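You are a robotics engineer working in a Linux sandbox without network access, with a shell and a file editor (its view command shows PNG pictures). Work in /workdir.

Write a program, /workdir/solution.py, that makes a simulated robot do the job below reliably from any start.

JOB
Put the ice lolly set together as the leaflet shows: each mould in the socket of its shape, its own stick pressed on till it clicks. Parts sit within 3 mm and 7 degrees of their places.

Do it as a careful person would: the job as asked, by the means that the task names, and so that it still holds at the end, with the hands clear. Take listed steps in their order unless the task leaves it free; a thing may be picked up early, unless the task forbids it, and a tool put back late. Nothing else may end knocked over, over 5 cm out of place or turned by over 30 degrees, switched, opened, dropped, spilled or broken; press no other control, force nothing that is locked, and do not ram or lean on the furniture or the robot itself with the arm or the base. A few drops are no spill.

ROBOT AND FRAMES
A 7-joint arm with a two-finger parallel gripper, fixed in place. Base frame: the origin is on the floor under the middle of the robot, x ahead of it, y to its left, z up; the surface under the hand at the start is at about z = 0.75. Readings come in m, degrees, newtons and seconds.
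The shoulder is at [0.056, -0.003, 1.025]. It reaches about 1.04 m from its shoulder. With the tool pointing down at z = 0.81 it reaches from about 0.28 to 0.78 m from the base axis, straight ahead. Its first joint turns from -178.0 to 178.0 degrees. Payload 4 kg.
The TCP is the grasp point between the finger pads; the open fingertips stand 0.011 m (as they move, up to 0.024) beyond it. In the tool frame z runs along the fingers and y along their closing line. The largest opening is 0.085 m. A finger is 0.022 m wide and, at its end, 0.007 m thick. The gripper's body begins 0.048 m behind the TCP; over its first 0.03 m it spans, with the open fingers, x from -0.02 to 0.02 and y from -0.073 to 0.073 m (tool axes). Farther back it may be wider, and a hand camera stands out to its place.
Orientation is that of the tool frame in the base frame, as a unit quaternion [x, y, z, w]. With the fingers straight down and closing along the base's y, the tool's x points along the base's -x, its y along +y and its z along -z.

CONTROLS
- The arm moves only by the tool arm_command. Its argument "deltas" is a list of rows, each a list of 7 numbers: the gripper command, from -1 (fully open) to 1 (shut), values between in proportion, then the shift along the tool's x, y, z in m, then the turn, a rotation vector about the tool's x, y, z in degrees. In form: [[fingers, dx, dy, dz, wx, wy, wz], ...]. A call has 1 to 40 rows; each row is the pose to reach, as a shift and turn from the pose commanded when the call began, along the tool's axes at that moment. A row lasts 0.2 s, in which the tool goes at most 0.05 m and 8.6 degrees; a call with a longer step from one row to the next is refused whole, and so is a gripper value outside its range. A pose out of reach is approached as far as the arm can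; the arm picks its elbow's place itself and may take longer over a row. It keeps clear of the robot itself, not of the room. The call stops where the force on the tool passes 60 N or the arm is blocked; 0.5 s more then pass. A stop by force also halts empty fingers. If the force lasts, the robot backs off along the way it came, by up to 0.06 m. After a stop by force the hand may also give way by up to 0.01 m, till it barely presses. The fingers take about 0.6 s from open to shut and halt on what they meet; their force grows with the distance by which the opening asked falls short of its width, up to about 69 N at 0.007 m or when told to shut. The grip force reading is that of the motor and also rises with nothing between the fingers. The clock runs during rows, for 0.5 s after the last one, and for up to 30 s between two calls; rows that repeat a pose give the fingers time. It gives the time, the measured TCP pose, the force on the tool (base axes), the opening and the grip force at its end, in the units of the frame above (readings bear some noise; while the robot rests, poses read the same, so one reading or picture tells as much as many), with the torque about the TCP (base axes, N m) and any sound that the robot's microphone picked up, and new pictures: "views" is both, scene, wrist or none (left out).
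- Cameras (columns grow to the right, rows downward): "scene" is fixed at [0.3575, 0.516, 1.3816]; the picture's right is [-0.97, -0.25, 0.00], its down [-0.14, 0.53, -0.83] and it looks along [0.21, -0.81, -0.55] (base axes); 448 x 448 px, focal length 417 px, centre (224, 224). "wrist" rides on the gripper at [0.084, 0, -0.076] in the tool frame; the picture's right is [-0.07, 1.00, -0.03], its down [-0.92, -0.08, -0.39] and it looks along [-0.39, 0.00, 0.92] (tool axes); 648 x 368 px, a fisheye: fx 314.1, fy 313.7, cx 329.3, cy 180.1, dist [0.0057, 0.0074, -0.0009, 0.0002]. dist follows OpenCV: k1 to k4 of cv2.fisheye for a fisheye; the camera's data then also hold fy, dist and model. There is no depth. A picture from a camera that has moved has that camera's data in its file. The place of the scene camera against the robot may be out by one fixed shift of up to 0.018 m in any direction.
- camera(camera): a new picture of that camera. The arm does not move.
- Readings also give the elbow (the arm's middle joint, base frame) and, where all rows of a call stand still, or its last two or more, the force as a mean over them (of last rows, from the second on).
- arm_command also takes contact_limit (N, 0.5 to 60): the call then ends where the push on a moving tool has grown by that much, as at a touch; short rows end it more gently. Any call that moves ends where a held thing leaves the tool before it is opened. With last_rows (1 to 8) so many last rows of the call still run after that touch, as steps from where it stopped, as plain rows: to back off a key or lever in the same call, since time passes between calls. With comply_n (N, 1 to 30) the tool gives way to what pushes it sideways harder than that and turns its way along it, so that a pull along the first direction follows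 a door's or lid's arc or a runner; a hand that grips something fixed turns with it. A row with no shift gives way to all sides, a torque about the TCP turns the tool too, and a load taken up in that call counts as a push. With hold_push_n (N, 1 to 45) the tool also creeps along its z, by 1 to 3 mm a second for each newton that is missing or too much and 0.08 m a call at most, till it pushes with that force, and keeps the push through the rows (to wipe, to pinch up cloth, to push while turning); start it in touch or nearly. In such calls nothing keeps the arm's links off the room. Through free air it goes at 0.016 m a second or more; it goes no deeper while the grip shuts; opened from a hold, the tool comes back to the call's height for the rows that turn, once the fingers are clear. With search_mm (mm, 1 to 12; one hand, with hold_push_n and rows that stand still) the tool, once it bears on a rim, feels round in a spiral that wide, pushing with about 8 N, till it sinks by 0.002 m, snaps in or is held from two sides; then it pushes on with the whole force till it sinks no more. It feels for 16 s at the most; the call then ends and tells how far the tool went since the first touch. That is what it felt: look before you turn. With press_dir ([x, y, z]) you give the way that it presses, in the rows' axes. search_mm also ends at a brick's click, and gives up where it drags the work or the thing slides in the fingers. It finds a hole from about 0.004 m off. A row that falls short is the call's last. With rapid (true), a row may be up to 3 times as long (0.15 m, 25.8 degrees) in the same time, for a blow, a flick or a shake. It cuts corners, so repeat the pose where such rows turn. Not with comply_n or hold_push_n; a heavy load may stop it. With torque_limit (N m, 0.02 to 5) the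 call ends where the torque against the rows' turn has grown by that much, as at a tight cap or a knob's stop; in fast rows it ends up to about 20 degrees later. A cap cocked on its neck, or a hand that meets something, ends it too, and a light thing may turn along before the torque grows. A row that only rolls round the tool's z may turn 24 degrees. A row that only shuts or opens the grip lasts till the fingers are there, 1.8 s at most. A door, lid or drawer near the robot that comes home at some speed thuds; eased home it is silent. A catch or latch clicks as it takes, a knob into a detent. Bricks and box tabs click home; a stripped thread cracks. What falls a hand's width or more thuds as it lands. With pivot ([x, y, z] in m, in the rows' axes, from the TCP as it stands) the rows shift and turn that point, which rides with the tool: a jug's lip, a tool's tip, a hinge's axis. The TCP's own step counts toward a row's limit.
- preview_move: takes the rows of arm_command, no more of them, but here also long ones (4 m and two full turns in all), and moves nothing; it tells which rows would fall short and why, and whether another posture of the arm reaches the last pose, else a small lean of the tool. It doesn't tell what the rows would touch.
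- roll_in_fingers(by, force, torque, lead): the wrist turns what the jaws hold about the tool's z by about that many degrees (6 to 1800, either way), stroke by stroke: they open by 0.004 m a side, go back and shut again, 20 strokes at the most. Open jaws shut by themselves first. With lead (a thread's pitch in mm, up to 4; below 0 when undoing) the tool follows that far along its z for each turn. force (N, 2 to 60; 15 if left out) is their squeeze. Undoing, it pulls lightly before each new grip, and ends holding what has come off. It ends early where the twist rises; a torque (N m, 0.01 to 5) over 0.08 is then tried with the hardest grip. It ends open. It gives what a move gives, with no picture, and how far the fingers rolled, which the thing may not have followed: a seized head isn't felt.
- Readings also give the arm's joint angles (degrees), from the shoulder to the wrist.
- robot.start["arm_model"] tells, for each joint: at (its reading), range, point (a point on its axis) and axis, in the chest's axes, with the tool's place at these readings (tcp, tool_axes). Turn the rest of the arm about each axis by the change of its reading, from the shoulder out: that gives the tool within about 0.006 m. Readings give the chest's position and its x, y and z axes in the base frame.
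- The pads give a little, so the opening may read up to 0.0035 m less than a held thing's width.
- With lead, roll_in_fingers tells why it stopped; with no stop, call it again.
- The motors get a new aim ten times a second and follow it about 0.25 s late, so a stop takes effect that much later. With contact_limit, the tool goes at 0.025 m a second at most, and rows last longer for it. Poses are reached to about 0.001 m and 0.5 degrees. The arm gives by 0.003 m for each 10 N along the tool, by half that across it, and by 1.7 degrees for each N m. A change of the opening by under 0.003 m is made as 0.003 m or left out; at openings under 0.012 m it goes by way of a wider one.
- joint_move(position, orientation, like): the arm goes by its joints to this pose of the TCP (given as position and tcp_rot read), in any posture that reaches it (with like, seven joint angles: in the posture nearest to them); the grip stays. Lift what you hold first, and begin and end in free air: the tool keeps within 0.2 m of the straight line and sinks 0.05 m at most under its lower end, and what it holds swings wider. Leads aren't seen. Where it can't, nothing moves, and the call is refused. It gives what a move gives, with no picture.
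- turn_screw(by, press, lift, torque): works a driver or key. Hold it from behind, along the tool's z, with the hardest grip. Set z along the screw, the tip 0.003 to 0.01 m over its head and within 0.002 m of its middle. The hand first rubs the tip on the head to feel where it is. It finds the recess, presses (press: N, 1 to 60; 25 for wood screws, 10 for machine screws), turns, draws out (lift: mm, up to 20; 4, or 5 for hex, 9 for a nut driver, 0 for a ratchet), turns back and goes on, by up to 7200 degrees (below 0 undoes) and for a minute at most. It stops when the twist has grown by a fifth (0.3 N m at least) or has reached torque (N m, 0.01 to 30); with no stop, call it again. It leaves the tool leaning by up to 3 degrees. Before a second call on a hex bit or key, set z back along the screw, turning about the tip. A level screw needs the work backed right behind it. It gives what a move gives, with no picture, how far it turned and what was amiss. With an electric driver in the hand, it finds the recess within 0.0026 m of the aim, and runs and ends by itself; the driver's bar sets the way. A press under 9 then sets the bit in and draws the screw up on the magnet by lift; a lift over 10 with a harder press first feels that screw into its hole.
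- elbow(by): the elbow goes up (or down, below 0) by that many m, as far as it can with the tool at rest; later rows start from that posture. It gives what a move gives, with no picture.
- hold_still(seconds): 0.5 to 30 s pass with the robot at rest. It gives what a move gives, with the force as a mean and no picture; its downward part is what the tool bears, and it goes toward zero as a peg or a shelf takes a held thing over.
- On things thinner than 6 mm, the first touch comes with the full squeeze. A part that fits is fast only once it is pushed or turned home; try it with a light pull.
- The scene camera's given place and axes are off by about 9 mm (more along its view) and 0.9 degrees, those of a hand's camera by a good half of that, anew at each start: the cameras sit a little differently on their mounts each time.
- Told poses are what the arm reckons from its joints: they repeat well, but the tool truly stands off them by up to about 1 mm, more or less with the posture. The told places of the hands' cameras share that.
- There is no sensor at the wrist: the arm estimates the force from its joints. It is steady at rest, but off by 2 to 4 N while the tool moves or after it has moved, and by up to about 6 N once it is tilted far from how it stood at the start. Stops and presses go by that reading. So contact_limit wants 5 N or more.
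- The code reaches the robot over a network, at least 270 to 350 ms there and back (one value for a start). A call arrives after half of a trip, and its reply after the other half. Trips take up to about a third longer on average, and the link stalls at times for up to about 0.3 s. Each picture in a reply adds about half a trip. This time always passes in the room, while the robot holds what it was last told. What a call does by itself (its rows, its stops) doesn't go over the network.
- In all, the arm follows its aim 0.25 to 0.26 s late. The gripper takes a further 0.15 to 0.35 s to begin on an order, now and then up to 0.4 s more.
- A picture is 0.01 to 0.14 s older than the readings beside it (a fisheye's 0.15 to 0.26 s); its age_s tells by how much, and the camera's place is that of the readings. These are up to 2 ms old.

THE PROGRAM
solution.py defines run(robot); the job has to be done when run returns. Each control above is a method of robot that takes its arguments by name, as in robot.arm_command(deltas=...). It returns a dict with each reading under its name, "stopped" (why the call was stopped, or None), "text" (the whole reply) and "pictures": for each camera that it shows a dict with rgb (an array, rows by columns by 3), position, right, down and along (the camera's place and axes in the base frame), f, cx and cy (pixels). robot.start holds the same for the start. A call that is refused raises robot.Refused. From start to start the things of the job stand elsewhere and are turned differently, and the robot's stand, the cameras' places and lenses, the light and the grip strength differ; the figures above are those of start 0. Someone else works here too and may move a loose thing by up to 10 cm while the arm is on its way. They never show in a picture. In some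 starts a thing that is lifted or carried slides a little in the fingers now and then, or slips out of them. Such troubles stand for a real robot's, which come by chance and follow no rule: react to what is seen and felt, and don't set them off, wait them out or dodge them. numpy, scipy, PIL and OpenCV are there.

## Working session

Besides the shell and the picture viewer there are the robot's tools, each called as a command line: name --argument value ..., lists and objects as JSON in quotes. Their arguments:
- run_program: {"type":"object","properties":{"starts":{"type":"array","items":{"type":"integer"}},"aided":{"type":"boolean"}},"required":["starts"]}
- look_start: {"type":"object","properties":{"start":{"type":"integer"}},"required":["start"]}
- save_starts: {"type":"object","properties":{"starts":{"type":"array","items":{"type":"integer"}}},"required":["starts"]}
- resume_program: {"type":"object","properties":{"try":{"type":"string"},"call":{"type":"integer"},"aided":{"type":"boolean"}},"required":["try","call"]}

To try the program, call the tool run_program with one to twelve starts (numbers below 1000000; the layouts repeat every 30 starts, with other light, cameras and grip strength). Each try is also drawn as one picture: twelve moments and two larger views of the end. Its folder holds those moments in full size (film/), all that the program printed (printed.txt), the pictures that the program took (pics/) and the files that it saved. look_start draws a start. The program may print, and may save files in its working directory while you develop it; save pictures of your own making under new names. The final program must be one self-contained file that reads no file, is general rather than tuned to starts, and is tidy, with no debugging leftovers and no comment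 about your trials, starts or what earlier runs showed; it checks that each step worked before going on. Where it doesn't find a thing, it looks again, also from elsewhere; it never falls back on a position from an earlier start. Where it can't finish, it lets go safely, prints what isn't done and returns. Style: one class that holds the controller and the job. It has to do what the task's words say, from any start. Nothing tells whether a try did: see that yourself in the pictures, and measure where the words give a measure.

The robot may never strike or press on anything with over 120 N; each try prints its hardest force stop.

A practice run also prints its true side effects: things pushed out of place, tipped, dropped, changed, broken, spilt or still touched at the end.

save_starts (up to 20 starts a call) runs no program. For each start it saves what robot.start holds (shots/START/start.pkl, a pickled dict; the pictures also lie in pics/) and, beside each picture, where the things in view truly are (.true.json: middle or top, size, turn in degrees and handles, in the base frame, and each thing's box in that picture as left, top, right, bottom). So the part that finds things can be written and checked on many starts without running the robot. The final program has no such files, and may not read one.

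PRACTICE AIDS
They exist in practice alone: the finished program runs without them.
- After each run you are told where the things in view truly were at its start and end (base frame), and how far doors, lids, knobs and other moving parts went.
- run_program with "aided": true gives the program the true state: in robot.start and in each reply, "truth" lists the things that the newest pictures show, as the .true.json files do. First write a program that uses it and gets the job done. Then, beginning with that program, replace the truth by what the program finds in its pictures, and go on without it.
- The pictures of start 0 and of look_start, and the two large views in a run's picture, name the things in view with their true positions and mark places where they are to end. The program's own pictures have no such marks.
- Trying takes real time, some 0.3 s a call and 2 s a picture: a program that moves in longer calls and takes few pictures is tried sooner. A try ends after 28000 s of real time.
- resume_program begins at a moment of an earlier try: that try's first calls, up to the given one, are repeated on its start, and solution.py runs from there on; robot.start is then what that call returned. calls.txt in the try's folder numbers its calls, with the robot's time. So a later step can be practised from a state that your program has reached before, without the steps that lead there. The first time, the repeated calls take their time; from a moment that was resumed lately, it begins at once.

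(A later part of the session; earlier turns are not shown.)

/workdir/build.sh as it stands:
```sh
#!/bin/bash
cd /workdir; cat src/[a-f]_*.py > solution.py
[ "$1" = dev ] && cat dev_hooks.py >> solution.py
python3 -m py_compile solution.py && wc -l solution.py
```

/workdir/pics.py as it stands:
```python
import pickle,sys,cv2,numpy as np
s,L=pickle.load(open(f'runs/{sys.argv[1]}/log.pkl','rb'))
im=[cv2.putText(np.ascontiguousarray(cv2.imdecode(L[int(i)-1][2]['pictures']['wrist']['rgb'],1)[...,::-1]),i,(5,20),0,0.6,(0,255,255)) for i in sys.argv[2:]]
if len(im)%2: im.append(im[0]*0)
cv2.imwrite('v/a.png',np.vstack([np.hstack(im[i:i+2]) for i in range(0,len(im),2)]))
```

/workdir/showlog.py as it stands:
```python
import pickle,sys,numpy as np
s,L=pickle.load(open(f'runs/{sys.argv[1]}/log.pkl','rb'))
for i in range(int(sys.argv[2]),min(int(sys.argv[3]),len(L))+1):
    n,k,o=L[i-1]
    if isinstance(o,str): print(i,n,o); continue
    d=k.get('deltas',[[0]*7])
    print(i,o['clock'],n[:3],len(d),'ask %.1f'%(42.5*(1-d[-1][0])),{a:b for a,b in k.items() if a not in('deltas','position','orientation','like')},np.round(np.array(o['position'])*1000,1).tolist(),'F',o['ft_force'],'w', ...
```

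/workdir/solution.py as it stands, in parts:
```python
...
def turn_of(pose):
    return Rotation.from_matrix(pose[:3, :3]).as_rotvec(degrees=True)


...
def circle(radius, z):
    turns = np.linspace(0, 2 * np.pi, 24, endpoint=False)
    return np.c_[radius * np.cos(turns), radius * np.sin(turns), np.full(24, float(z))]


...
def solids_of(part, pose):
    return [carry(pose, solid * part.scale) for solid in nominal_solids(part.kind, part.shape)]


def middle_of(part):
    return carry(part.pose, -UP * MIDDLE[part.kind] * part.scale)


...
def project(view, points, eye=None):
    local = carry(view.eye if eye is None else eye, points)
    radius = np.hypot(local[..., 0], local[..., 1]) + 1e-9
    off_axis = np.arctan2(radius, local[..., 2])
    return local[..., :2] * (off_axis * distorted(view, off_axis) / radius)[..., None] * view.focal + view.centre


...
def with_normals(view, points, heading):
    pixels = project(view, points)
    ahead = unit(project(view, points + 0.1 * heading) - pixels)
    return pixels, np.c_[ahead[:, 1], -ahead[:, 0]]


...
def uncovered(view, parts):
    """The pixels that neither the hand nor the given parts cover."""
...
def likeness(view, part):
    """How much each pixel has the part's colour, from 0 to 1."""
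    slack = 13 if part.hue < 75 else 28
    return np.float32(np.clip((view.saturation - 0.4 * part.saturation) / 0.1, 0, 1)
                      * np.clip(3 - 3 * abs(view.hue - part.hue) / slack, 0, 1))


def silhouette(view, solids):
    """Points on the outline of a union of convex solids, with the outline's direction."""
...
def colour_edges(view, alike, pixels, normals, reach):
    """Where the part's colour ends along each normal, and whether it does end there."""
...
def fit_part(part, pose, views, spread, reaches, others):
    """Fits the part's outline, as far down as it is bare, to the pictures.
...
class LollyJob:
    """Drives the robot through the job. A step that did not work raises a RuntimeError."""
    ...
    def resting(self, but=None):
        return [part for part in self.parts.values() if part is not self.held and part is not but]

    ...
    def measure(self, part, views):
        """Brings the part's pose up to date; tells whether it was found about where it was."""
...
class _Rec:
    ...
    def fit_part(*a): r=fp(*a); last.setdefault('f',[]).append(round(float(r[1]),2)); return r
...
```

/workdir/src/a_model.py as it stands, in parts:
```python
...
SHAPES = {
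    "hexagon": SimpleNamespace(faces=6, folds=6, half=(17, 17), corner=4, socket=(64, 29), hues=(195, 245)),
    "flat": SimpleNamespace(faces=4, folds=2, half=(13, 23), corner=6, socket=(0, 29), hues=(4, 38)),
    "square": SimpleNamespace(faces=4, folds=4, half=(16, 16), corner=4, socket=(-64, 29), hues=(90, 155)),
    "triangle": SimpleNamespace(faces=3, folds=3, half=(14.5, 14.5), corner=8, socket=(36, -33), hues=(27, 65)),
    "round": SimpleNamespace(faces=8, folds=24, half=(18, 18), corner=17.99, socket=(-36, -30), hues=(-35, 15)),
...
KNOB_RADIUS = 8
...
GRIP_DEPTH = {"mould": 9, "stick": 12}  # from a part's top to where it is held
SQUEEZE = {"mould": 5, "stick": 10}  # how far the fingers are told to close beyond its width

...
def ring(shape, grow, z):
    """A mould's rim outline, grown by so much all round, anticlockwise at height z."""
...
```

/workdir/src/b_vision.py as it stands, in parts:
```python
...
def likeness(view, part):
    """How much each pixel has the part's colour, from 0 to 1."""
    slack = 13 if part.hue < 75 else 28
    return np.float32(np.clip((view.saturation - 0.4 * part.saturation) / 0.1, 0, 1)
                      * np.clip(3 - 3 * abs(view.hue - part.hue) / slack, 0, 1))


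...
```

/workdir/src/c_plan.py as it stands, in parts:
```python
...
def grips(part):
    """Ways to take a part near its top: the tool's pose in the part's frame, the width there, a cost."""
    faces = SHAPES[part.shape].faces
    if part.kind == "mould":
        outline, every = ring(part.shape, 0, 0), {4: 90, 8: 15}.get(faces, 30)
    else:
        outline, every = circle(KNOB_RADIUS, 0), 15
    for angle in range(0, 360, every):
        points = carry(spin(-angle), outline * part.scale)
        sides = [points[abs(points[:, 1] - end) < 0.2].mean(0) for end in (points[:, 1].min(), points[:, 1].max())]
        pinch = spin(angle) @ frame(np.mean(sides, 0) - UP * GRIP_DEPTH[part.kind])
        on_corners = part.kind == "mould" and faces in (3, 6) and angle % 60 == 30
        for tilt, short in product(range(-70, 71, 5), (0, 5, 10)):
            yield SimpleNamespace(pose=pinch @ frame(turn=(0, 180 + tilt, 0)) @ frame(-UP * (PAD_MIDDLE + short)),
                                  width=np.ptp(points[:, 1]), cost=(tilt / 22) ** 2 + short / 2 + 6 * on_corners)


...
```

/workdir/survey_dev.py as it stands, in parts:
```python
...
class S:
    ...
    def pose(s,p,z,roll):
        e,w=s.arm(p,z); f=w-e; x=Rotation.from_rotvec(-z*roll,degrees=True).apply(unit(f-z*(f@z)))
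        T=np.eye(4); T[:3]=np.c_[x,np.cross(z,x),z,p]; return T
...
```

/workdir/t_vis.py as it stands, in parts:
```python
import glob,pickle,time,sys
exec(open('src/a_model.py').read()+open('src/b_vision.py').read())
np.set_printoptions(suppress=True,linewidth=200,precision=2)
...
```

```bash
cd /workdir && grep -n -E "==|!!|pick|push_home|#[0-9]+ stopped" runs/012_start1/printed.txt | head -30 | cut -c1-200; python3 showlog.py 012_start1 46 71; python3 showlog.py 012_start1 343 348; python3 pics.py 012_start1 45 53 62 66 343 341
```

```text
2:== mould hexagon call 40 clock 82.6 at [634.5  90.7 852.3] tilt 1
6:   pick w 31.2/31.6 F 24.6 q [ 15.  43.  14.  68. -11.  70.  54.]
7:   #50 stopped in row 8: the held thing left the tool; the commanded pose is now the measured one thud [-1.7, -0.9, -0.8] 0.0267
8:  !! place #50 it is not between the fingers
12:== mould hexagon call 81 clock 170.7 at [618.9  57.3 851.8] tilt 0
16:   pick w 31.2/31.6 F 24.7 q [  0.  41. -10.  72.   8.  67.  43.]
21:   #100 stopped in row 9: the force on the tool changed by as much as was asked; the commanded pose now lies on the ro None [-1.6, -0.8, 0.6] 0.0312
22:   push_home True off [-0.2  0.1 -0.5] F [-1.6, -0.8, 0.6] q [-18.  38.  19.  94. -14.  49. -22.]
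25:== mould flat call 104 clock 228.9 at [510.3  35.5 852.4] tilt 0
29:   pick w 23.7/24.2 F 19.1 q [  9.  29.   9.  94.  -8.  61. -31.]
34:   #122 stopped in row 9: the force on the tool changed by as much as was asked; the commanded pose now lies on the ro None [-2.3, -0.2, 1.4] 0.0237
35:   push_home True off [-0.2 -0.7  0.1] F [-2.3, -0.2, 1.4] q [-24.  39.  -5.  92.   9.  50.  72.]
38:== mould square call 126 clock 274.2 at [679.7   2.6 851.6] tilt 0
42:   pick w 29.3/29.8 F 19.3 q [-0. 49. -1. 56.  1. 76. 25.]
47:   push_home True off [ 0.4  0.1 -4. ] F [-2.6, -0.5, 7.4] q [-10.  40.  11.  90.  -9.  51.  -9.]
50:== mould triangle call 147 clock 318.4 at [593.8   5.  852.2] tilt 0
54:  !! pick #154 it is not between the fingers
55:  !! place #154 it is not between the fingers
59:== mould triangle call 184 clock 390.1 at [594.3   5.3 852.1] tilt 0
63:  !! pick #192 it is not between the fingers
64:  !! place #192 it is not between the fingers
68:== mould triangle call 222 clock 471.7 at [593.6   5.  852.2] tilt 1
72:  !! pick #230 it is not between the fingers
73:  !! place #230 it is not between the fingers
77:== mould triangle call 261 clock 554.0 at [593.9   4.5 852.6] tilt 0
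81:  !! pick #269 it is not between the fingers
82:  !! place #269 it is not between the fingers
86:== mould triangle call 300 clock 636.5 at [592.7   4.8 852.3] tilt 1
90:  !! pick #308 it is not between the fingers
91:  !! place #308 it is not between the fingers
46 104.5 arm 3 ask 49.6 {} [634.7, 89.9, 889.0] F [-1.3, 0.2, 0.8] w 0.0504 0.1  
47 107.4 arm 10 ask 49.6 {'contact_limit': 9} [634.2, 90.2, 854.5] F [-0.6, -1.1, -1.2] w 0.0504 0.1  
48 109.4 arm 4 ask 26.6 {} [634.4, 90.0, 854.7] F [-0.5, -1.7, -0.2] w 0.0312 24.3  
49 111.4 arm 6 ask 26.6 {} [634.2, 90.4, 912.7] F [-1.1, -0.1, -0.7] w 0.0312 24.6  
50 113.9 arm 20 ask 26.6 {} [604.1, 24.9, 973.1] F [-1.7, -0.9, -0.8] w 0.0267 0.1 stopped in row 8: the held thing left the tool; th thud
51 115.9 arm 4 ask 38.7 {} [604.3, 24.8, 973.3] F [-1.8, -0.9, -0.6] w 0.0388 0.0  
52 117.8 arm 5 ask 38.7 {} [603.7, 24.0, 1003.4] F [-1.2, -0.4, -0.4] w 0.0388 0.1  
53 121.4 arm 14 ask 38.7 {} [660.2, 27.0, 1189.8] F [-1.3, -1.2, 0.5] w 0.0388 0.1  
54 123.7 joi 1 ask 42.5 {} [660.2, 26.5, 1190.1] F [-1.3, -1.2, 2.4] w 0.0388 0.0  
55 125.7 arm 6 ask 38.7 {} [660.3, 26.6, 1189.8] F [-1.4, -1.2, 2.4] w 0.0388 0.2  
56 129.3 arm 14 ask 38.7 {} [253.5, -223.9, 1189.8] F [-3.2, -0.3, 2.3] w 0.0388 0.0  
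57 130.3 arm 1 ask 38.7 {'views': 'wrist'} [253.8, -223.8, 1189.8] F [-3.2, -0.3, 2.4] w 0.0388 0.1  
58 132.6 arm 6 ask 38.7 {} [379.9, -177.1, 1189.5] F [-3.2, -0.6, 1.4] w 0.0388 0.1  
59 133.7 arm 1 ask 38.7 {'views': 'wrist'} [379.7, -177.2, 1189.6] F [-3.3, -0.6, 1.3] w 0.0388 0.0  
60 135.8 arm 6 ask 38.7 {} [350.7, -46.6, 1189.2] F [-0.9, -0.7, 3.1] w 0.0388 0.1  
61 136.9 arm 1 ask 38.7 {'views': 'wrist'} [350.7, -46.9, 1189.3] F [-0.9, -0.8, 3.1] w 0.0388 0.0  
62 139.1 arm 6 ask 38.7 {} [418.8, 69.8, 1189.7] F [-1.2, -0.1, 1.1] w 0.0388 0.1  
63 140.1 arm 1 ask 38.7 {'views': 'wrist'} [418.8, 69.8, 1189.6] F [-1.2, -0.1, 1.2] w 0.0388 0.0  
64 142.3 arm 6 ask 38.7 {} [313.2, 151.0, 1189.7] F [-0.7, 0.1, -0.2] w 0.0388 0.0  
65 143.3 arm 1 ask 38.7 {'views': 'wrist'} [313.5, 150.9, 1189.7] F [-0.6, 0.2, -0.2] w 0.0388 0.1  
66 145.5 arm 6 ask 38.7 {} [288.8, 283.8, 1189.2] F [-0.2, 1.2, 1.4] w 0.0388 0.1  
67 146.5 arm 1 ask 38.7 {'views': 'wrist'} [288.9, 283.6, 1189.3] F [-0.2, 1.2, 1.3] w 0.0388 0.2  
68 148.9 arm 7 ask 38.7 {} [396.8, 416.4, 1189.7] F [-1.2, 0.1, 0.3] w 0.0388 0.0  
69 150.0 arm 1 ask 38.7 {'views': 'wrist'} [396.6, 416.2, 1189.9] F [-1.4, 0.0, 0.3] w 0.0388 0.1  
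70 152.4 arm 7 ask 38.7 {} [555.8, 346.8, 1189.9] F [0.0, 0.3, 0.9] w 0.0388 0.0  
71 153.4 arm 1 ask 38.7 {'views': 'wrist'} [555.9, 346.6, 1190.0] F [0.0, 0.3, 1.0] w 0.0388 0.0  
343 737.1 arm 1 ask 50.8 {'views': 'wrist'} [592.2, 1.1, 897.7] F [0.5, -1.0, 0.2] w 0.0504 0.0  
344 738.8 arm 3 ask 50.8 {} [592.9, 1.9, 888.2] F [-1.5, -1.4, 0.3] w 0.0504 0.0  
345 741.6 arm 10 ask 50.8 {'contact_limit': 9} [593.3, 1.4, 855.4] F [-0.2, -0.2, -0.4] w 0.0504 0.0  
346 743.6 arm 4 ask 27.8 {} [593.4, 1.4, 855.6] F [-0.2, -0.2, -0.2] w 0.0288 4.3  
347 745.6 arm 4 ask 40.8 {} [593.4, 1.4, 855.6] F [-0.2, -0.2, -0.4] w 0.0405 0.1  
348 747.5 arm 5 ask 40.8 {} [593.1, 0.6, 885.3] F [-0.5, 0.2, -0.1] w 0.0405 0.1  Traceback (most recent call last):
  File "/workdir/pics.py", line 3, in <module>
    im=[cv2.putText(np.ascontiguousarray(cv2.imdecode(L[int(i)-1][2]['pictures']['wrist']['rgb'],1)[...,::-1]),i,(5,20),0,0.6,(0,255,255)) for i in sys.argv[2:]]
                                                      ~~~~~~~~~~~~~~~~~~~~~~~~~~^^^^^^^^^
KeyError: 'wrist'
```

View /workdir/v/a.png

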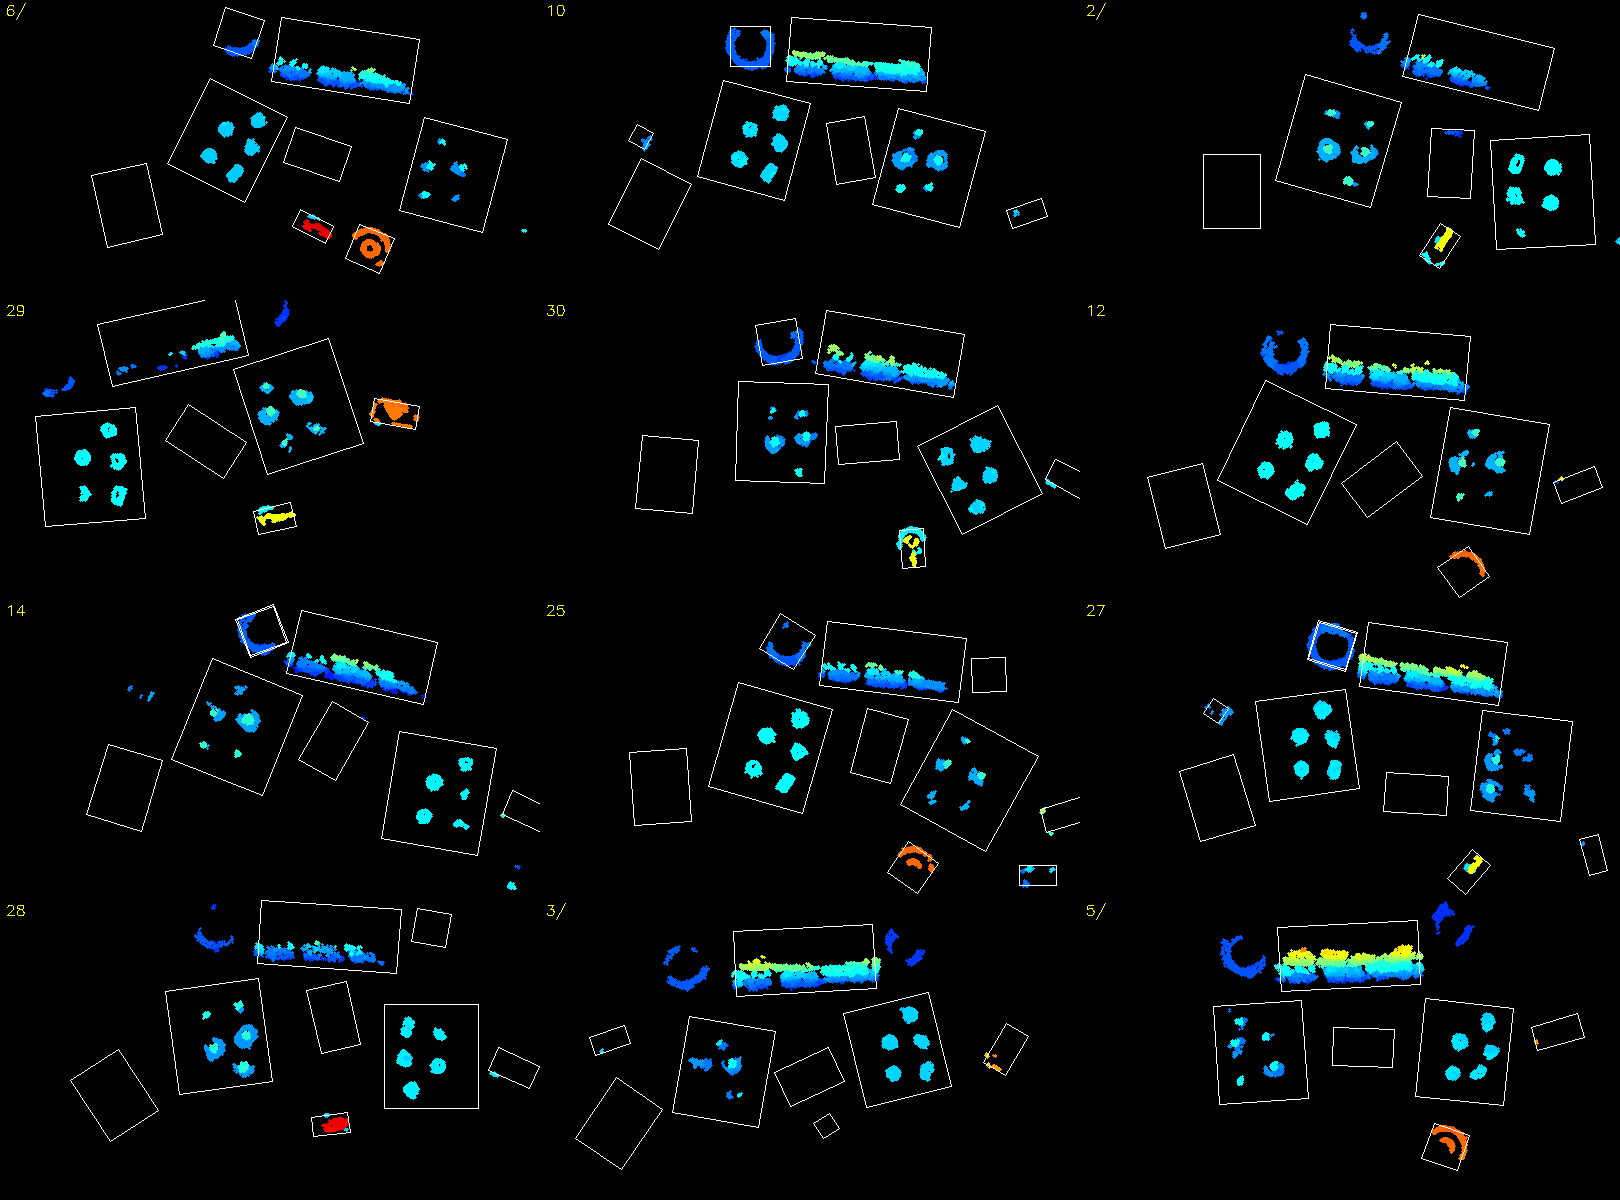

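```bash
cd /workdir && sed -n 12,49p runs/012_start1/printed.txt | cut -c1-170; python3 pics.py 012_start1 93 95 104 117 126 343 && cp v/a.png v/b.png
```

```text
== mould hexagon call 81 clock 170.7 at [618.9  57.3 851.8] tilt 0
   choose_grip tilt 0 cost 0.0 q [ 6. 44.  0. 77.  0. 58. 47.] t0.3
   measure #84 mould [0.93] d [ 0.4  0.2 -0. ] [-0.1  0.2  1.2] err [ 0.3 -0.5 -0.7] tilt 0.1/0
   measure #86 mould [0.97] d [ 0.  -0.2  0.1] [-0.1  0.1  0.1] err [ 0.2 -0.7 -0.6] tilt 0.1/0
   pick w 31.2/31.6 F 24.7 q [  0.  41. -10.  72.   8.  67.  43.]
   measure #93 mould* [0.96] d [ 0.1 -1.1 -0.2] [ 1.3 -0.3 -0. ] err [-0.5  0.4 -1.6] tilt 1.5/1
   measure_stand #93 [0.98] d [ 0.1 -0. ] -0.1
   measure #95 mould* [0.96] d [0.2 0.  0.4] [-0.2 -0.  -0.3] err [-0.7  0.3 -2. ] tilt 0.2/1
   measure_stand #95 [0.99] d [-0.  0.] 0.0
   #100 stopped in row 9: the force on the tool changed by as much as was asked; the commanded pose now lies on the ro None [-1.6, -0.8, 0.6] 0.0312
   push_home True off [-0.2  0.1 -0.5] F [-1.6, -0.8, 0.6] q [-18.  38.  19.  94. -14.  49. -22.]
   measure #104 mould [0.67, 0.67] d [ 0.1 -0.5 -0.6] [ 0.3 -0.1 -0.1] err [-0.5  1.3 -2. ] tilt 0.3/0
   place ok
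== mould flat call 104 clock 228.9 at [510.3  35.5 852.4] tilt 0
   choose_grip tilt 5 cost 0.1 q [  3.  34.   0.  97.   4.  52. -34.] t0.1
   measure #106 mould [1.0] d [-0.3  0.1 -0.4] [-0.3 -0.5 -0.1] err [-0.5 -0.8 -0.5] tilt 0.9/0
   measure #108 mould [0.99] d [-0.1  0.2 -0.2] [-0.2 -0.3  0. ] err [-0.4 -0.8 -0.7] tilt 1.2/0
   pick w 23.7/24.2 F 19.1 q [  9.  29.   9.  94.  -8.  61. -31.]
   measure #115 mould* [0.96] d [ 0.5 -0.8 -0.3] [-1.1  1.4 -0.7] err [-0.8 -1.6 -0.8] tilt 1.8/1
   measure_stand #115 [0.96] d [ 0.7 -0.9] 0.3
   measure #117 mould* [0.93] d [-0.5 -0.3  0.1] [ 0.5 -0.1 -0.3] err [-0.5 -0.8 -0.8] tilt 0.5/1
   measure_stand #117 [0.95] d [0.  0.1] -0.0
   #122 stopped in row 9: the force on the tool changed by as much as was asked; the commanded pose now lies on the ro None [-2.3, -0.2, 1.4] 0.0237
   push_home True off [-0.2 -0.7  0.1] F [-2.3, -0.2, 1.4] q [-24.  39.  -5.  92.   9.  50.  72.]
   measure #126 mould [0.97] d [ 0.5 -0.5 -0.4] [ 1.2 -0.5  0.6] err [ 0.1 -0.3 -1.2] tilt 1.1/0
   place ok
== mould square call 126 clock 274.2 at [679.7   2.6 851.6] tilt 0
   choose_grip tilt 0 cost 0.0 q [ 0. 51.  0. 61.  0. 67. 26.] t0.1
   measure #128 mould [0.86, 0.86] d [-0.2 -0.2 -0.6] [ 0.1 -0.3 -1. ] err [-0.2 -0.5 -1.5] tilt 0.4/0
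   measure #130 mould [0.89, 0.89] d [0.3 0.3 1. ] [-0.4  0.6  0.4] err [-0.3 -0.5 -0.5] tilt 0.3/0
   pick w 29.3/29.8 F 19.3 q [-0. 49. -1. 56.  1. 76. 25.]
   measure #136 mould* [0.99] d [-0.7  0.1 -0.4] [ 0.5  0.1 -0.2] err [-0.8  0.1 -1.1] tilt 0.4/0
   measure_stand #136 [0.98] d [-0.3  0.1] 0.1
   measure #138 mould* [0.98] d [0.  0.  0.1] [-0.1 -0.4 -0.3] err [-0.9 -0.2 -0.8] tilt 0.6/1
   measure_stand #138 [0.97] d [ 0.1 -0. ] -0.0
   push_home True off [ 0.4  0.1 -4. ] F [-2.6, -0.5, 7.4] q [-10.  40.  11.  90.  -9.  51.  -9.]
   measure #147 mould [0.99] d [-1.2  0.1  3.2] [-0.1 -0.5  0.1] err [-1.3 -0.1 -1.8] tilt 0.7/0
   place ok
```

View /workdir/v/b.png

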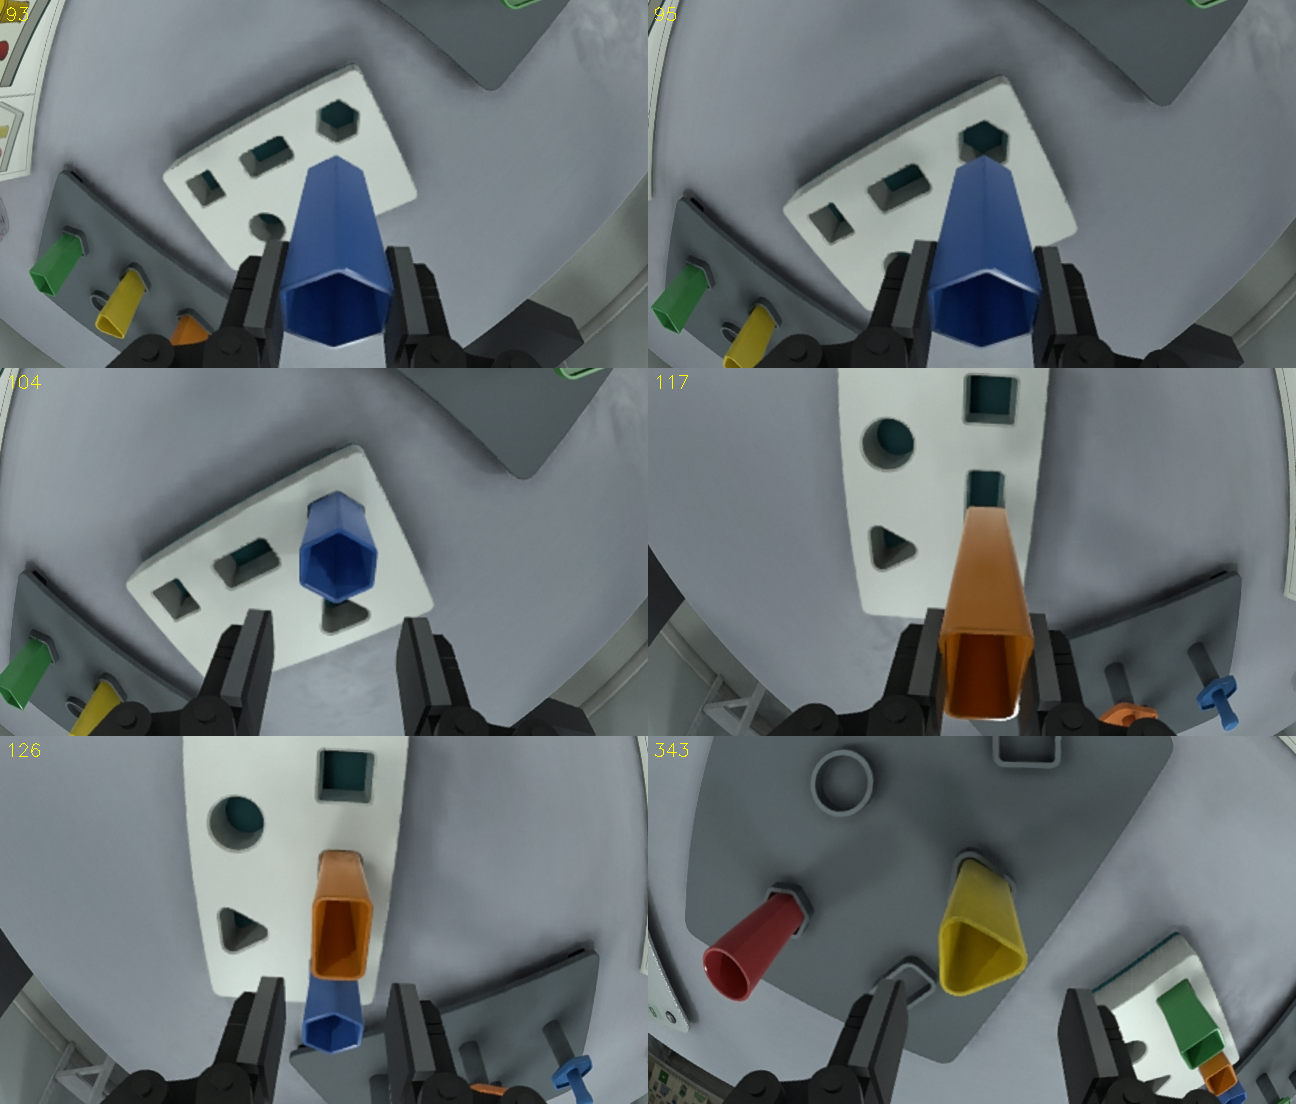

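```bash
cd /workdir && cat > replay.py <<'E'
# replay.py RUN [calls to draw...] : feeds the logged replies to the run's own solution.py (or the current sources with NEW=1)
import pickle,sys,os,cv2,numpy as np,copy
run=sys.argv[1]; draw=[int(a) for a in sys.argv[2:]]
start,L=pickle.load(open(f'runs/{run}/log.pkl','rb'))
class End(BaseException): pass
class Fake:
    class Refused(Exception): pass
    def __init__(s): s.start=start; s.i=0
    def __getattr__(s,n):
        def f(**k):
            if s.i>=len(L) or (draw and s.i>=max(draw)): raise End
            m,kk,o=L[s.i]; s.i+=1
            if isinstance(o,str): raise s.Refused(o)
            return {**o,'pictures':{c:{**p,'rgb':cv2.imdecode(p['rgb'],1)} for c,p in o['pictures'].items()}}
        return f
G={'REPLAY':1}; exec(compile(open('solution.py' if os.environ.get('NEW') else f'runs/{run}/solution.py').read(),'solution.py','exec'),G)
F=Fake(); J=G['LollyJob']; saved={}
def keep(name):
    g=getattr(J,name)
    def f(j,*a):
        if name!='survey' and F.i in draw: saved.setdefault(F.i,[]).append((name,copy.deepcopy(({k:v for k,v in vars(j).items() if k!='robot'},a))))
        r=g(j,*a)
        if name=='survey' and F.i in draw: saved.setdefault(F.i,[]).append((name,copy.deepcopy(({k:v for k,v in vars(j).items() if k!='robot'},(r,)))))
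        return r
    setattr(J,name,f)
for n in ('measure','measure_stand','survey','choose_grip'): keep(n)
out=sys.stdout; sys.stdout=open('v/replay.txt','w')
try: G['run'](F)
except End: pass
sys.stdout=out
for i,v in saved.items(): pickle.dump(v,open(f'v/case_{run}_{i}.pkl','wb')); print(i,[n for n,_ in v])
E
cat > case.py <<'E'
# case.py RUN_call[:index] ... : redoes a saved measure with the current sources and draws it
import pickle,sys,glob
exec(''.join(open(f).read() for f in sorted(glob.glob('src/[a-f]_*.py'))))
np.set_printoptions(suppress=True,linewidth=200,precision=2)
def load(a):
    n,_,i=a.partition(':'); name,(d,args)=pickle.load(open(f'v/case_{n}.pkl','rb'))[int(i or 0)]
    j=LollyJob.__new__(LollyJob); j.__dict__.update(d); return j,name,args
def drawn(j,part,view,R=70,Z=4):
    c=np.int32(project(view,middle_of(part))); M=np.float32([[Z,0,-Z*(c[0]-R)],[0,Z,-Z*(c[1]-R)]])
    im=cv2.warpAffine(np.uint8(np.clip(view.rgb[...,::-1]*(0.6+0.4*uncovered(view,[])[...,None]),0,255)),M,(2*R*Z,2*R*Z))
    P,H=silhouette(view,solids_of(part,part.pose)); px,nm=with_normals(view,P,H); f,good=colour_edges(view,likeness(view,part),px,nm,2)
    for p,q,g in zip(px,f,good):
        cv2.circle(im,np.int32(M@[*p,1]),1,(0,255,0) if g else (0,0,255),-1)
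        if g: cv2.circle(im,np.int32(M@[*q,1]),1,(255,0,255),-1)
    return im
if __name__=='__main__':
    ims=[]
    for a in sys.argv[1:]:
        j,name,(part,views)=load(a); b=part.pose.copy(); ok=j.measure(part,views)
        print(a,ok,fit_part(part,part.pose,views,[.01]*6,(2,),j.resting(part))[1],(part.pose-b)[:3,3],turn_of(part.pose@inv(b)),part.hue,part.saturation)
        big=part is j.held
        ims.append(cv2.resize(drawn(j,part,views[-1],120 if big else 70,3 if big else 4),(560,560),interpolation=cv2.INTER_AREA))
    while len(ims)%3 and len(ims)>3: ims.append(ims[0]*0)
    cv2.imwrite('v/c.png',np.vstack([np.hstack(ims[i:i+3]) for i in range(0,len(ims),3)]))
E
time python3 replay.py 012_start1 95 104 130 && python3 case.py 012_start1_95 012_start1_104 012_start1_130
```

```text
95 ['measure', 'measure_stand']
104 ['measure', 'choose_grip']
130 ['measure']
012_start1_95 True 0.9558823529411765 [0.17 0.04 0.37] [-0.18 -0.01 -0.3 ] 217.80317848661178 0.6187638650997357
012_start1_104 True 0.68 [ 0.11 -0.51 -0.62] [ 0.3  -0.08 -0.11] 217.80317848661178 0.6187638650997357
012_start1_130 True 0.8910081743869209 [0.3  0.27 1.02] [-0.36  0.59  0.4 ] 127.95011776647067 0.521404345299641
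real	0m18.473s
user	0m17.840s
sys	0m0.547s
```

View /workdir/v/c.png

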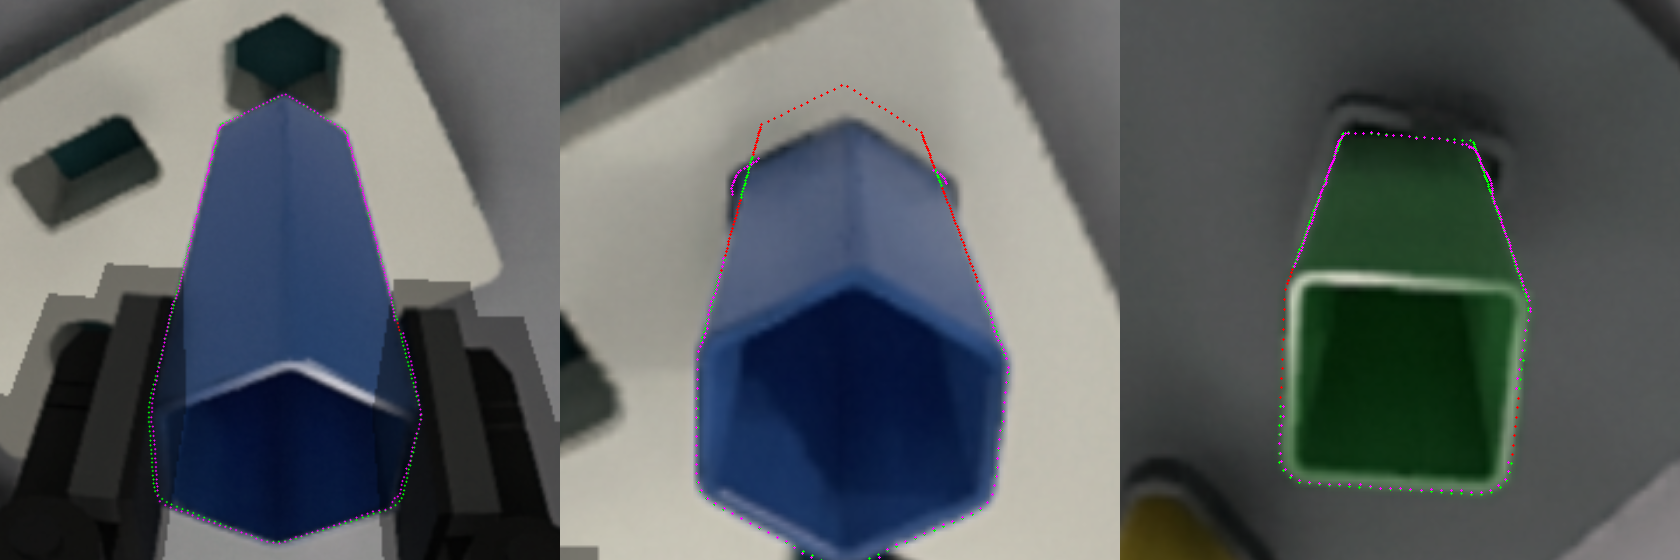

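```bash
cd /workdir && python3 - <<'E'
p='src/b_vision.py'; s=open(p).read()
s=s.replace("(view.saturation - 0.4 * part.saturation) / 0.1","(view.saturation - 0.42 * part.saturation ** 2) / 0.08")
open(p,'w').write(s)
p='src/c_plan.py'; s=open(p).read()
s=s.replace('''    if part.kind == "mould":
        outline, every = ring(part.shape, 0, 0), {4: 90, 8: 15}.get(faces, 30)
    else:
        outline, every = circle(KNOB_RADIUS, 0), 15
''','''    if part.kind == "stick":
        outline, every = circle(KNOB_RADIUS, 0), 15
    elif part.shape == "round":
        outline, every = circle(SHAPES["round"].half[0], 0), 15
    else:  # the pads bear on the faces' ends, not on the rounding between them
        outline, every = ring(part.shape, 0, 0).reshape(faces, -1, 3)[:, [0, -1]].reshape(-1, 3), 90 if faces == 4 else 30
''')
open(p,'w').write(s)
p='src/a_model.py'; s=open(p).read()
s=s.replace('SQUEEZE = {"mould": 5, "stick": 10}','SQUEEZE = {"mould": 7, "stick": 10}')
open(p,'w').write(s)
E
python3 case.py 012_start1_95 012_start1_104 012_start1_130; python3 t_vis.py 6 p | cut -c1-260; ./build.sh dev
```

```text
012_start1_95 True 0.9607843137254902 [0.16 0.04 0.5 ] [-0.24 -0.05 -0.23] 217.80317848661178 0.6187638650997357
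012_start1_104 True 0.9403973509933775 [ 0.06 -0.43 -0.3 ] [-1.51 -1.3  -0.15] 217.80317848661178 0.6187638650997357
012_start1_130 True 0.9373297002724795 [0.41 0.3  1.25] [-0.3   0.5   0.41] 127.95011776647067 0.521404345299641
007_start6/ 7 q 1.00 1.00 [ 0.24  0.61 -0.81] k 0.924 0.927 [3.71 2.77 7.34] [-0.22  0.25  0.55]
    22 10 0:sm 1.00 e1.2 t0/0 1:rm 1.00 e0.8 t0/0 2:ss 0.98 e1.5 t1/0 3:hm 1.00 e0.9 t0/0 4:fm 1.00 e1.2 t0/0 5:tm 1.00 e1.3 t1/0 6:fs 0.99 e1.7 t1/0 7:rs 0.99 e1.6 t1/0 8:hs 0.98 e2.0 t1/0 9:ts 0.96 e1.4 t1/0 time 1.3 0.2 2.6
008_start10 7 q 1.00 1.00 [ 0.06  0.24 -1.57] k 0.963 0.964 [ 1.5   1.77 10.29] [-0.41  0.49 -0.03]
    26 10 0:sm 0.99 e0.4 t0/0 1:hm 1.00 e0.2 t0/0 2:rm 1.00 e0.8 t0/0 3:rs 0.99 e3.0 t5/5 4:fs 1.00 e2.6 t1/0 5:tm 1.00 e1.3 t0/0 6:ss 1.00 e2.7 t1/0 7:hs 0.99 e3.0 t1/0 8:fm 1.00 e1.2 t0/0 9:ts 0.98 e2.4 t1/0 time 1.1 0.2 2.2
008_start2/ 5 q 1.00 1.00 [ 0.09 -0.45 -2.26] k 1.062 1.062 [-3.08 -0.85 -0.94] [ 0.57 -0.35 -0.28]
    28 10 0:ss 0.98 e2.7 t0/1 1:rs 0.99 e2.7 t1/0 2:fs 1.00 e1.9 t1/0 3:hs 1.00 e2.3 t1/0 4:ts 0.99 e2.3 t0/0 5:fm 1.00 e0.5 t0/0 6:tm 1.00 e1.5 t1/0 7:hm 1.00 e1.4 t0/0 8:rm 1.00 e0.8 t0/0 9:sm 1.00 e0.6 t0/0 time 0.9 0.2 2.0
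008_start29 6 q 1.00 0.99 [-0.25 -0.01 -1.06] k 1.075 1.073 [ 1.09 -0.21 -6.09] [ 0.17  0.4  -0.09]
    38 10 0:rs 0.99 e0.3 t0/0 1:ss 1.00 e0.7 t1/0 2:ts 0.94 e1.1 t0/0 3:hs 0.88 e1.0 t5/5 4:fs 1.00 e1.5 t1/0 5:fm 1.00 e0.8 t0/0 6:tm 1.00 e3.0 t1/0 7:sm 1.00 e1.6 t0/0 8:hm 1.00 e2.1 t2/0 9:rm 1.00 e2.1 t1/0 time 0.9 0.2 2.5
008_start30 6 q 1.00 1.00 [ 0.36  1.6  -0.33] k 0.957 0.958 [-4.16 -1.18  5.81] [-0.26 -0.09 -0.02]
    28 10 0:hs 0.99 e2.2 t6/7 1:rs 0.98 e2.0 t0/0 2:ss 0.98 e2.2 t6/7 3:fs 0.99 e1.8 t0/0 4:fm 1.00 e2.1 t0/0 5:ts 1.00 e2.0 t1/0 6:tm 1.00 e3.5 t0/0 7:sm 1.00 e3.1 t1/0 8:hm 1.00 e1.7 t0/0 9:rm 1.00 e2.1 t0/0 time 0.9 0.2 2.1
010_start12 8 q 1.00 0.99 [ 0.09  0.65 -0.95] k 1.075 1.078 [ 1.52  2.71 -1.9 ] [ 0.39 -0.35 -0.48]
    22 10 0:sm 0.97 e1.3 t0/0 1:rm 0.99 e0.9 t0/0 2:hm 1.00 e0.6 t0/0 3:ss 1.00 e1.7 t0/0 4:ts 0.99 e1.1 t1/0 5:hs 0.98 e1.5 t1/0 6:fs 0.99 e0.7 t1/0 7:fm 1.00 e1.1 t0/0 8:tm 1.00 e1.2 t0/0 9:rs 0.99 e1.7 t5/6 time 1.0 0.2 1.9
1139 solution.py
```

run_program --starts '[1,2]' --aided true

```text
start 1: the program ran to its end; ended at 1054 s after 511 calls; force stops 0; side effects: none; picture: runs/013_start1/film.png
truly, at the start (base frame, m): lolly stand middle [0.494, -0.188, 0.77], turned -124.0 degrees; round lolly mould middle [0.547, 0.123, 0.813], turned 122.0 degrees; square lolly mould middle [0.68, 0.003, 0.813], turned -64.0 degrees; flat lolly mould middle [0.511, 0.036, 0.813], turned 146.0 degrees; hexagon lolly mould middle [0.635, 0.091, 0.813], turned -5.0 degrees; triangle lolly mould middle [0.595, 0.007, 0.813], turned -41.0 degrees; round lolly stick middle [0.45, -0.494, 0.823], turned -97.0 degrees; square lolly stick middle [0.448, -0.4, 0.823], turned -122.0 degrees; flat lolly stick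 middle [0.537, -0.402, 0.823], turned -57.0 degrees; hexagon lolly stick middle [0.618, -0.431, 0.823], turned -82.0 degrees; triangle lolly stick middle [0.544, -0.496, 0.823], turned -117.0 degrees; stick board middle [0.518, -0.474, 0.788], turned -97.0 degrees; porridge oats box middle [0.241, -0.723, 0.856], turned -31.0 degrees
truly, at the end (base frame, m): lolly stand middle [0.498, -0.187, 0.77], turned -123.0 degrees; round lolly mould middle [0.494, -0.145, 0.798], turned -2.0 degrees; square lolly mould middle [0.554, -0.152, 0.798], turned 56.0 degrees; flat lolly mould middle [0.521, -0.201, 0.798], turned -122.0 degrees; hexagon lolly mould middle [0.488, -0.252, 0.798], turned -63.0 degrees; triangle lolly mould middle [0.423, -0.241, 0.797], turned 149.0 degrees; round lolly stick middle [0.45, -0.494, 0.823], turned -97.0 degrees; square lolly stick middle [0.554, -0.152, 0.834], turned -123.0 degrees; flat lolly stick middle [0.521, -0.201, 0.834], turned 59.0 degrees; hexagon lolly stick middle [0.488, -0.252, 0.834], turned -122.0 degrees; triangle lolly stick middle [0.544, -0.497, 0.823], turned -117.0 degrees; porridge oats box middle [0.241, -0.723, 0.856], turned -31.0 degrees
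truly, parts that move: kitchen scale tare button slides from 0 (shut) to 2 (open) mm: -0 at the start, -0 to -0 on the way, -0 at the end
take_stock #370 the stand is not in sight
The triangle stick: the stand is not in sight.
   measure_stand #400 [] d [0. 0.] 0.0
   take_stock #400 stand [ 498.1 -187.2  785.3] [  -0.    -0.  -123.3] k 0.930 parts 10 rs:0.98/0 ts:0.99/1
== stick triangle call 400 clock 828.3 at [ 543.2 -497.2  866.9] tilt 1
   choose_grip tilt 10 cost 0.2 q [-46.  53.   0.  56.   1.  60.   3.] t0.6
   measure #403 stick [1.0] d [0.4 0.7 0. ] [-0.7  0.5  0.5] err [-0.3 -0.3 -0.7] tilt 1.0/0
   measure #405 stick [1.0] d [-0.1 -0.5 -0.2] [ 1.   0.1 -0.2] err [-0.5  0.1 -0.9] tilt 0.1/0
   pick w 14.4/14.9 F 43.4 q [-53.  53. -20.  49.  17.  70.  -5.]
   measure #411 stick* [0.97] d [-0.5 -0.4 -0.5] [ 0.6 -0.4 -1. ] err [-0.3  0.3 -0.9] tilt 0.7/1
   measure #411 mould [0.0, 0.0] d [0. 0. 0.] [-0.  0.  0.] err [31.1 42.7  0.9] tilt 0.2/87
   measure #415 stick* [1.0] d [ 0.1  0.1 -0.3] [-0.2  0.3  0.4] err [ 0.1 -0.  -1. ] tilt 13.7/14
   measure #417 stick* [1.0] d [-0.7 -0.4  0.2] [ 0.3 -0.4 -0.1] err [-0.4 -0.5 -0.9] tilt 13.6/14
   measure #419 stick* [1.0] d [ 0.2  0.  -0.7] [-0.1  0.6  0.3] err [-1.  -0.1 -2.3] tilt 13.5/14
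   measure #421 stick* [1.0] d [-0.1  0.2  0.3] [-0.1 -0.4 -0. ] err [-0.7 -0.7 -1.4] tilt 13.8/14
   measure #423 stick* [1.0] d [-0.5  0.9  0.1] [-0.8 -0.4 -0.3] err [-0.6 -0.9 -1.5] tilt 13.6/14
   measure #425 stick* [0.99] d [ 1.3  0.2 -1.6] [ 0.6  2.1 -4. ] err [ 0.1 -0.3 -0.4] tilt 12.5/13
   measure #427 stick* [1.0] d [-0.1 -0.3 -0.1] [0.4 0.3 0.1] err [-0.3 -0.8 -1.5] tilt 15.4/16
   measure #429 stick* [1.0] d [ 0.2  0.3 -0.4] [-0.9 -0.5  0.4] err [-0.3 -0.7 -1.8] tilt 15.8/17
   measure #431 stick* [1.0] d [-0.1 -0.2  0.1] [-0.3 -0.2  0.1] err [-0.7 -1.  -1.5] tilt 15.8/16
   measure #433 stick* [0.97] d [ 0.3  0.5 -0.3] [-0.3  0.2 -0.1] err [-0.3 -0.3 -1.9] tilt 15.6/16
   measure #435 stick* [0.97] d [-0.1  0.5 -0.2] [-0.6 -0.  -0.4] err [-0.1  0.1 -1.7] tilt 15.9/16
   measure #437 stick* [0.99] d [-0.6 -1.3 -0.1] [ 1.6 -1.6  0.1] err [-0.1 -0.  -1.5] tilt 16.1/16
   measure #439 stick* [1.0] d [0.1 0.6 0.3] [-0.4  0.3 -0.6] err [-0.5  0.  -1.4] tilt 16.5/17
  !! take_stock #439 the stand is not in sight
  !! place #439 the stand is not in sight
The triangle stick: the stand is not in sight.
  !! take_stock #475 the stand is not in sight
The triangle stick: the stand is not in sight.
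  !! take_stock #505 the stand is not in sight
The triangle stick: the stand is not in sight.
Not in place: the triangle stick, the round stick.
calls 511

start 2: the program ran to its end; ended at 1500 s after 669 calls; force stops 0; side effects: none; picture: runs/013_start2/film.png
truly, at the start (base frame, m): lolly stand middle [0.559, -0.303, 0.763], turned -3.0 degrees; round lolly mould middle [0.549, -0.607, 0.813], turned -137.0 degrees; square lolly mould middle [0.363, -0.52, 0.813], turned 20.0 degrees; flat lolly mould middle [0.559, -0.5, 0.813], turned -17.0 degrees; hexagon lolly mould middle [0.442, -0.601, 0.813], turned -14.0 degrees; triangle lolly mould middle [0.457, -0.495, 0.813], turned 143.0 degrees; round lolly stick middle [0.679, -0.062, 0.824], turned 11.0 degrees; square lolly stick middle [0.712, 0.059, 0.824], turned -92.0 degrees; flat lolly stick middle [0.592, -0.044, 0.824], turned 114.0 degrees; hexagon lolly stick middle [0.506, 0.004, 0.824], turned 89.0 degrees; triangle lolly stick middle [0.601, 0.065, 0.824], turned 54.0 degrees; stick board middle [0.626, 0.035, 0.784], turned 74.0 degrees; washing-up liquid middle [0.313, -0.271, 0.841], turned 57.0 degrees
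truly, at the end (base frame, m): lolly stand middle [0.559, -0.303, 0.763], turned -2.0 degrees; round lolly mould middle [0.52, -0.334, 0.796], turned -97.0 degrees; square lolly mould middle [0.493, -0.27, 0.796], turned -3.0 degrees; flat lolly mould middle [0.56, -0.272, 0.796], turned -2.0 degrees; hexagon lolly mould middle [0.384, -0.542, 0.793], turned 14.0 degrees; triangle lolly mould middle [0.598, -0.34, 0.796], turned -122.0 degrees; round lolly stick middle [0.679, -0.062, 0.824], turned 11.0 degrees; square lolly stick middle [0.712, 0.059, 0.824], turned -92.0 degrees; flat lolly stick middle [0.592, -0.044, 0.824], turned 114.0 degrees; hexagon lolly stick middle [0.398, -0.581, 0.791], turned -161.0 degrees; triangle lolly stick middle [0.601, 0.065, 0.824], turned 54.0 degrees
truly, parts that move: kitchen scale tare button slides from 0 (shut) to 2 (open) mm: -0 at the start, -0 to -0 on the way, -0 at the end
3.3] tilt 19.3/18
   measure #548 stick* [0.67, 0.34] d [-0.4 -0.3 -0.4] [0.5 0.4 0.3] err [ 0.1 -0.9 -3.4] tilt 18.6/18
   measure #550 stick* [0.66, 0.35] d [0.3 0.9 0.2] [-1.   0.1 -0.1] err [ 0.2 -0.5 -3.4] tilt 19.0/18
   measure #552 stick* [0.66, 0.3] d [-0.  -0.4 -0.1] [0.2 0.2 0.6] err [ 0.7 -0.9 -3.3] tilt 19.0/18
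   measure #554 stick* [0.65, 0.33] d [0.  0.4 0.3] [-0.3 -0.4  0.1] err [ 0.9 -1.  -3. ] tilt 18.8/18
   measure #556 stick* [0.66, 0.38] d [ 0.2 -0.3  0.1] [ 0.8  0.6 -0.1] err [ 0.3  0.2 -2.8] tilt 18.9/18
   measure #558 stick* [0.67, 0.34] d [-0.2  0.5 -0.4] [-0.9 -0.   0.1] err [ 0.5 -0.5 -3.3] tilt 21.6/21
   measure #560 stick* [0.65, 0.38] d [ 0.  -0.5  0.8] [ 0.7 -0.3 -0.1] err [ 1.1 -0.2 -2.5] tilt 22.0/21
   measure #562 stick* [0.68, 0.39] d [0.4 0.1 0.1] [-0.4  0.1 -0.2] err [ 0.6 -1.  -2.3] tilt 22.0/21
   measure #564 stick* [0.67, 0.32] d [ 0.2  0.  -1. ] [0.3 0.3 0.5] err [ 0.2 -0.2 -3.8] tilt 21.2/21
   measure #566 stick* [0.79, 0.36] d [-0.6 -0.6  0.3] [ 0.7  0.2 -1.2] err [ 0.2 -1.  -3.3] tilt 21.2/21
   measure #568 stick* [0.71, 0.44] d [0.9 0.2 0.9] [-0.2 -0.   0.1] err [-0.1 -0.8 -2. ] tilt 21.1/21
   measure #570 stick* [0.69, 0.67] d [-0.3 -0.1 -0.4] [-0.6  0.3  0.1] err [-0.4 -0.9 -3.2] tilt 21.4/21
   measure_stand #570 [] d [0. 0.] -0.0
   take_stock #570 stand [ 560.6 -303.6  779.9] [ 0.   0.  -1.8] k 1.062 parts 10 hs:1.00/21 rs:0.89/1 ss:0.97/0 ts:1.00/0 fs:0.98/0
== stick hexagon call 570 clock 1287.7 at [ 415.5 -490.3 1190.3] tilt 21
   choose_grip tilt 15 cost 0.5 q [-56.  15.   0.  74.   6.  56.  21.] t0.5
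   #571 None thud [0.1, -1.9, 1.2] 0.0348
  !! pick #571 it is not between the fingers
  !! place #571 it is not between the fingers
The hexagon stick: it is not between the fingers.
   measure_stand #601 [] d [0. 0.] 0.0
   take_stock #601 stand [ 559.1 -301.8  779.9] [ 0.   0.  -3.8] k 1.062 parts 9 ts:1.00/0 fs:0.99/1 ss:0.98/1 rs:1.00/1
The hexagon stick: it is not in sight.
   measure_stand #631 [] d [0. 0.] -0.0
   take_stock #631 stand [ 559.2 -303.   779.9] [ 0.   0.  -2.7] k 1.062 parts 9 fs:0.98/1 ss:0.98/1 ts:1.00/0 rs:1.00/1
The hexagon stick: it is not in sight.
  !! take_stock #659 the arm did not get there (None)
The hexagon stick: the arm did not get there (None).
  !! take_stock #663 the arm did not get there (None)
The hexagon stick: the arm did not get there (None).
Not in place: the hexagon stick, the flat stick, the square stick, the triangle stick, the round stick.
calls 669
```

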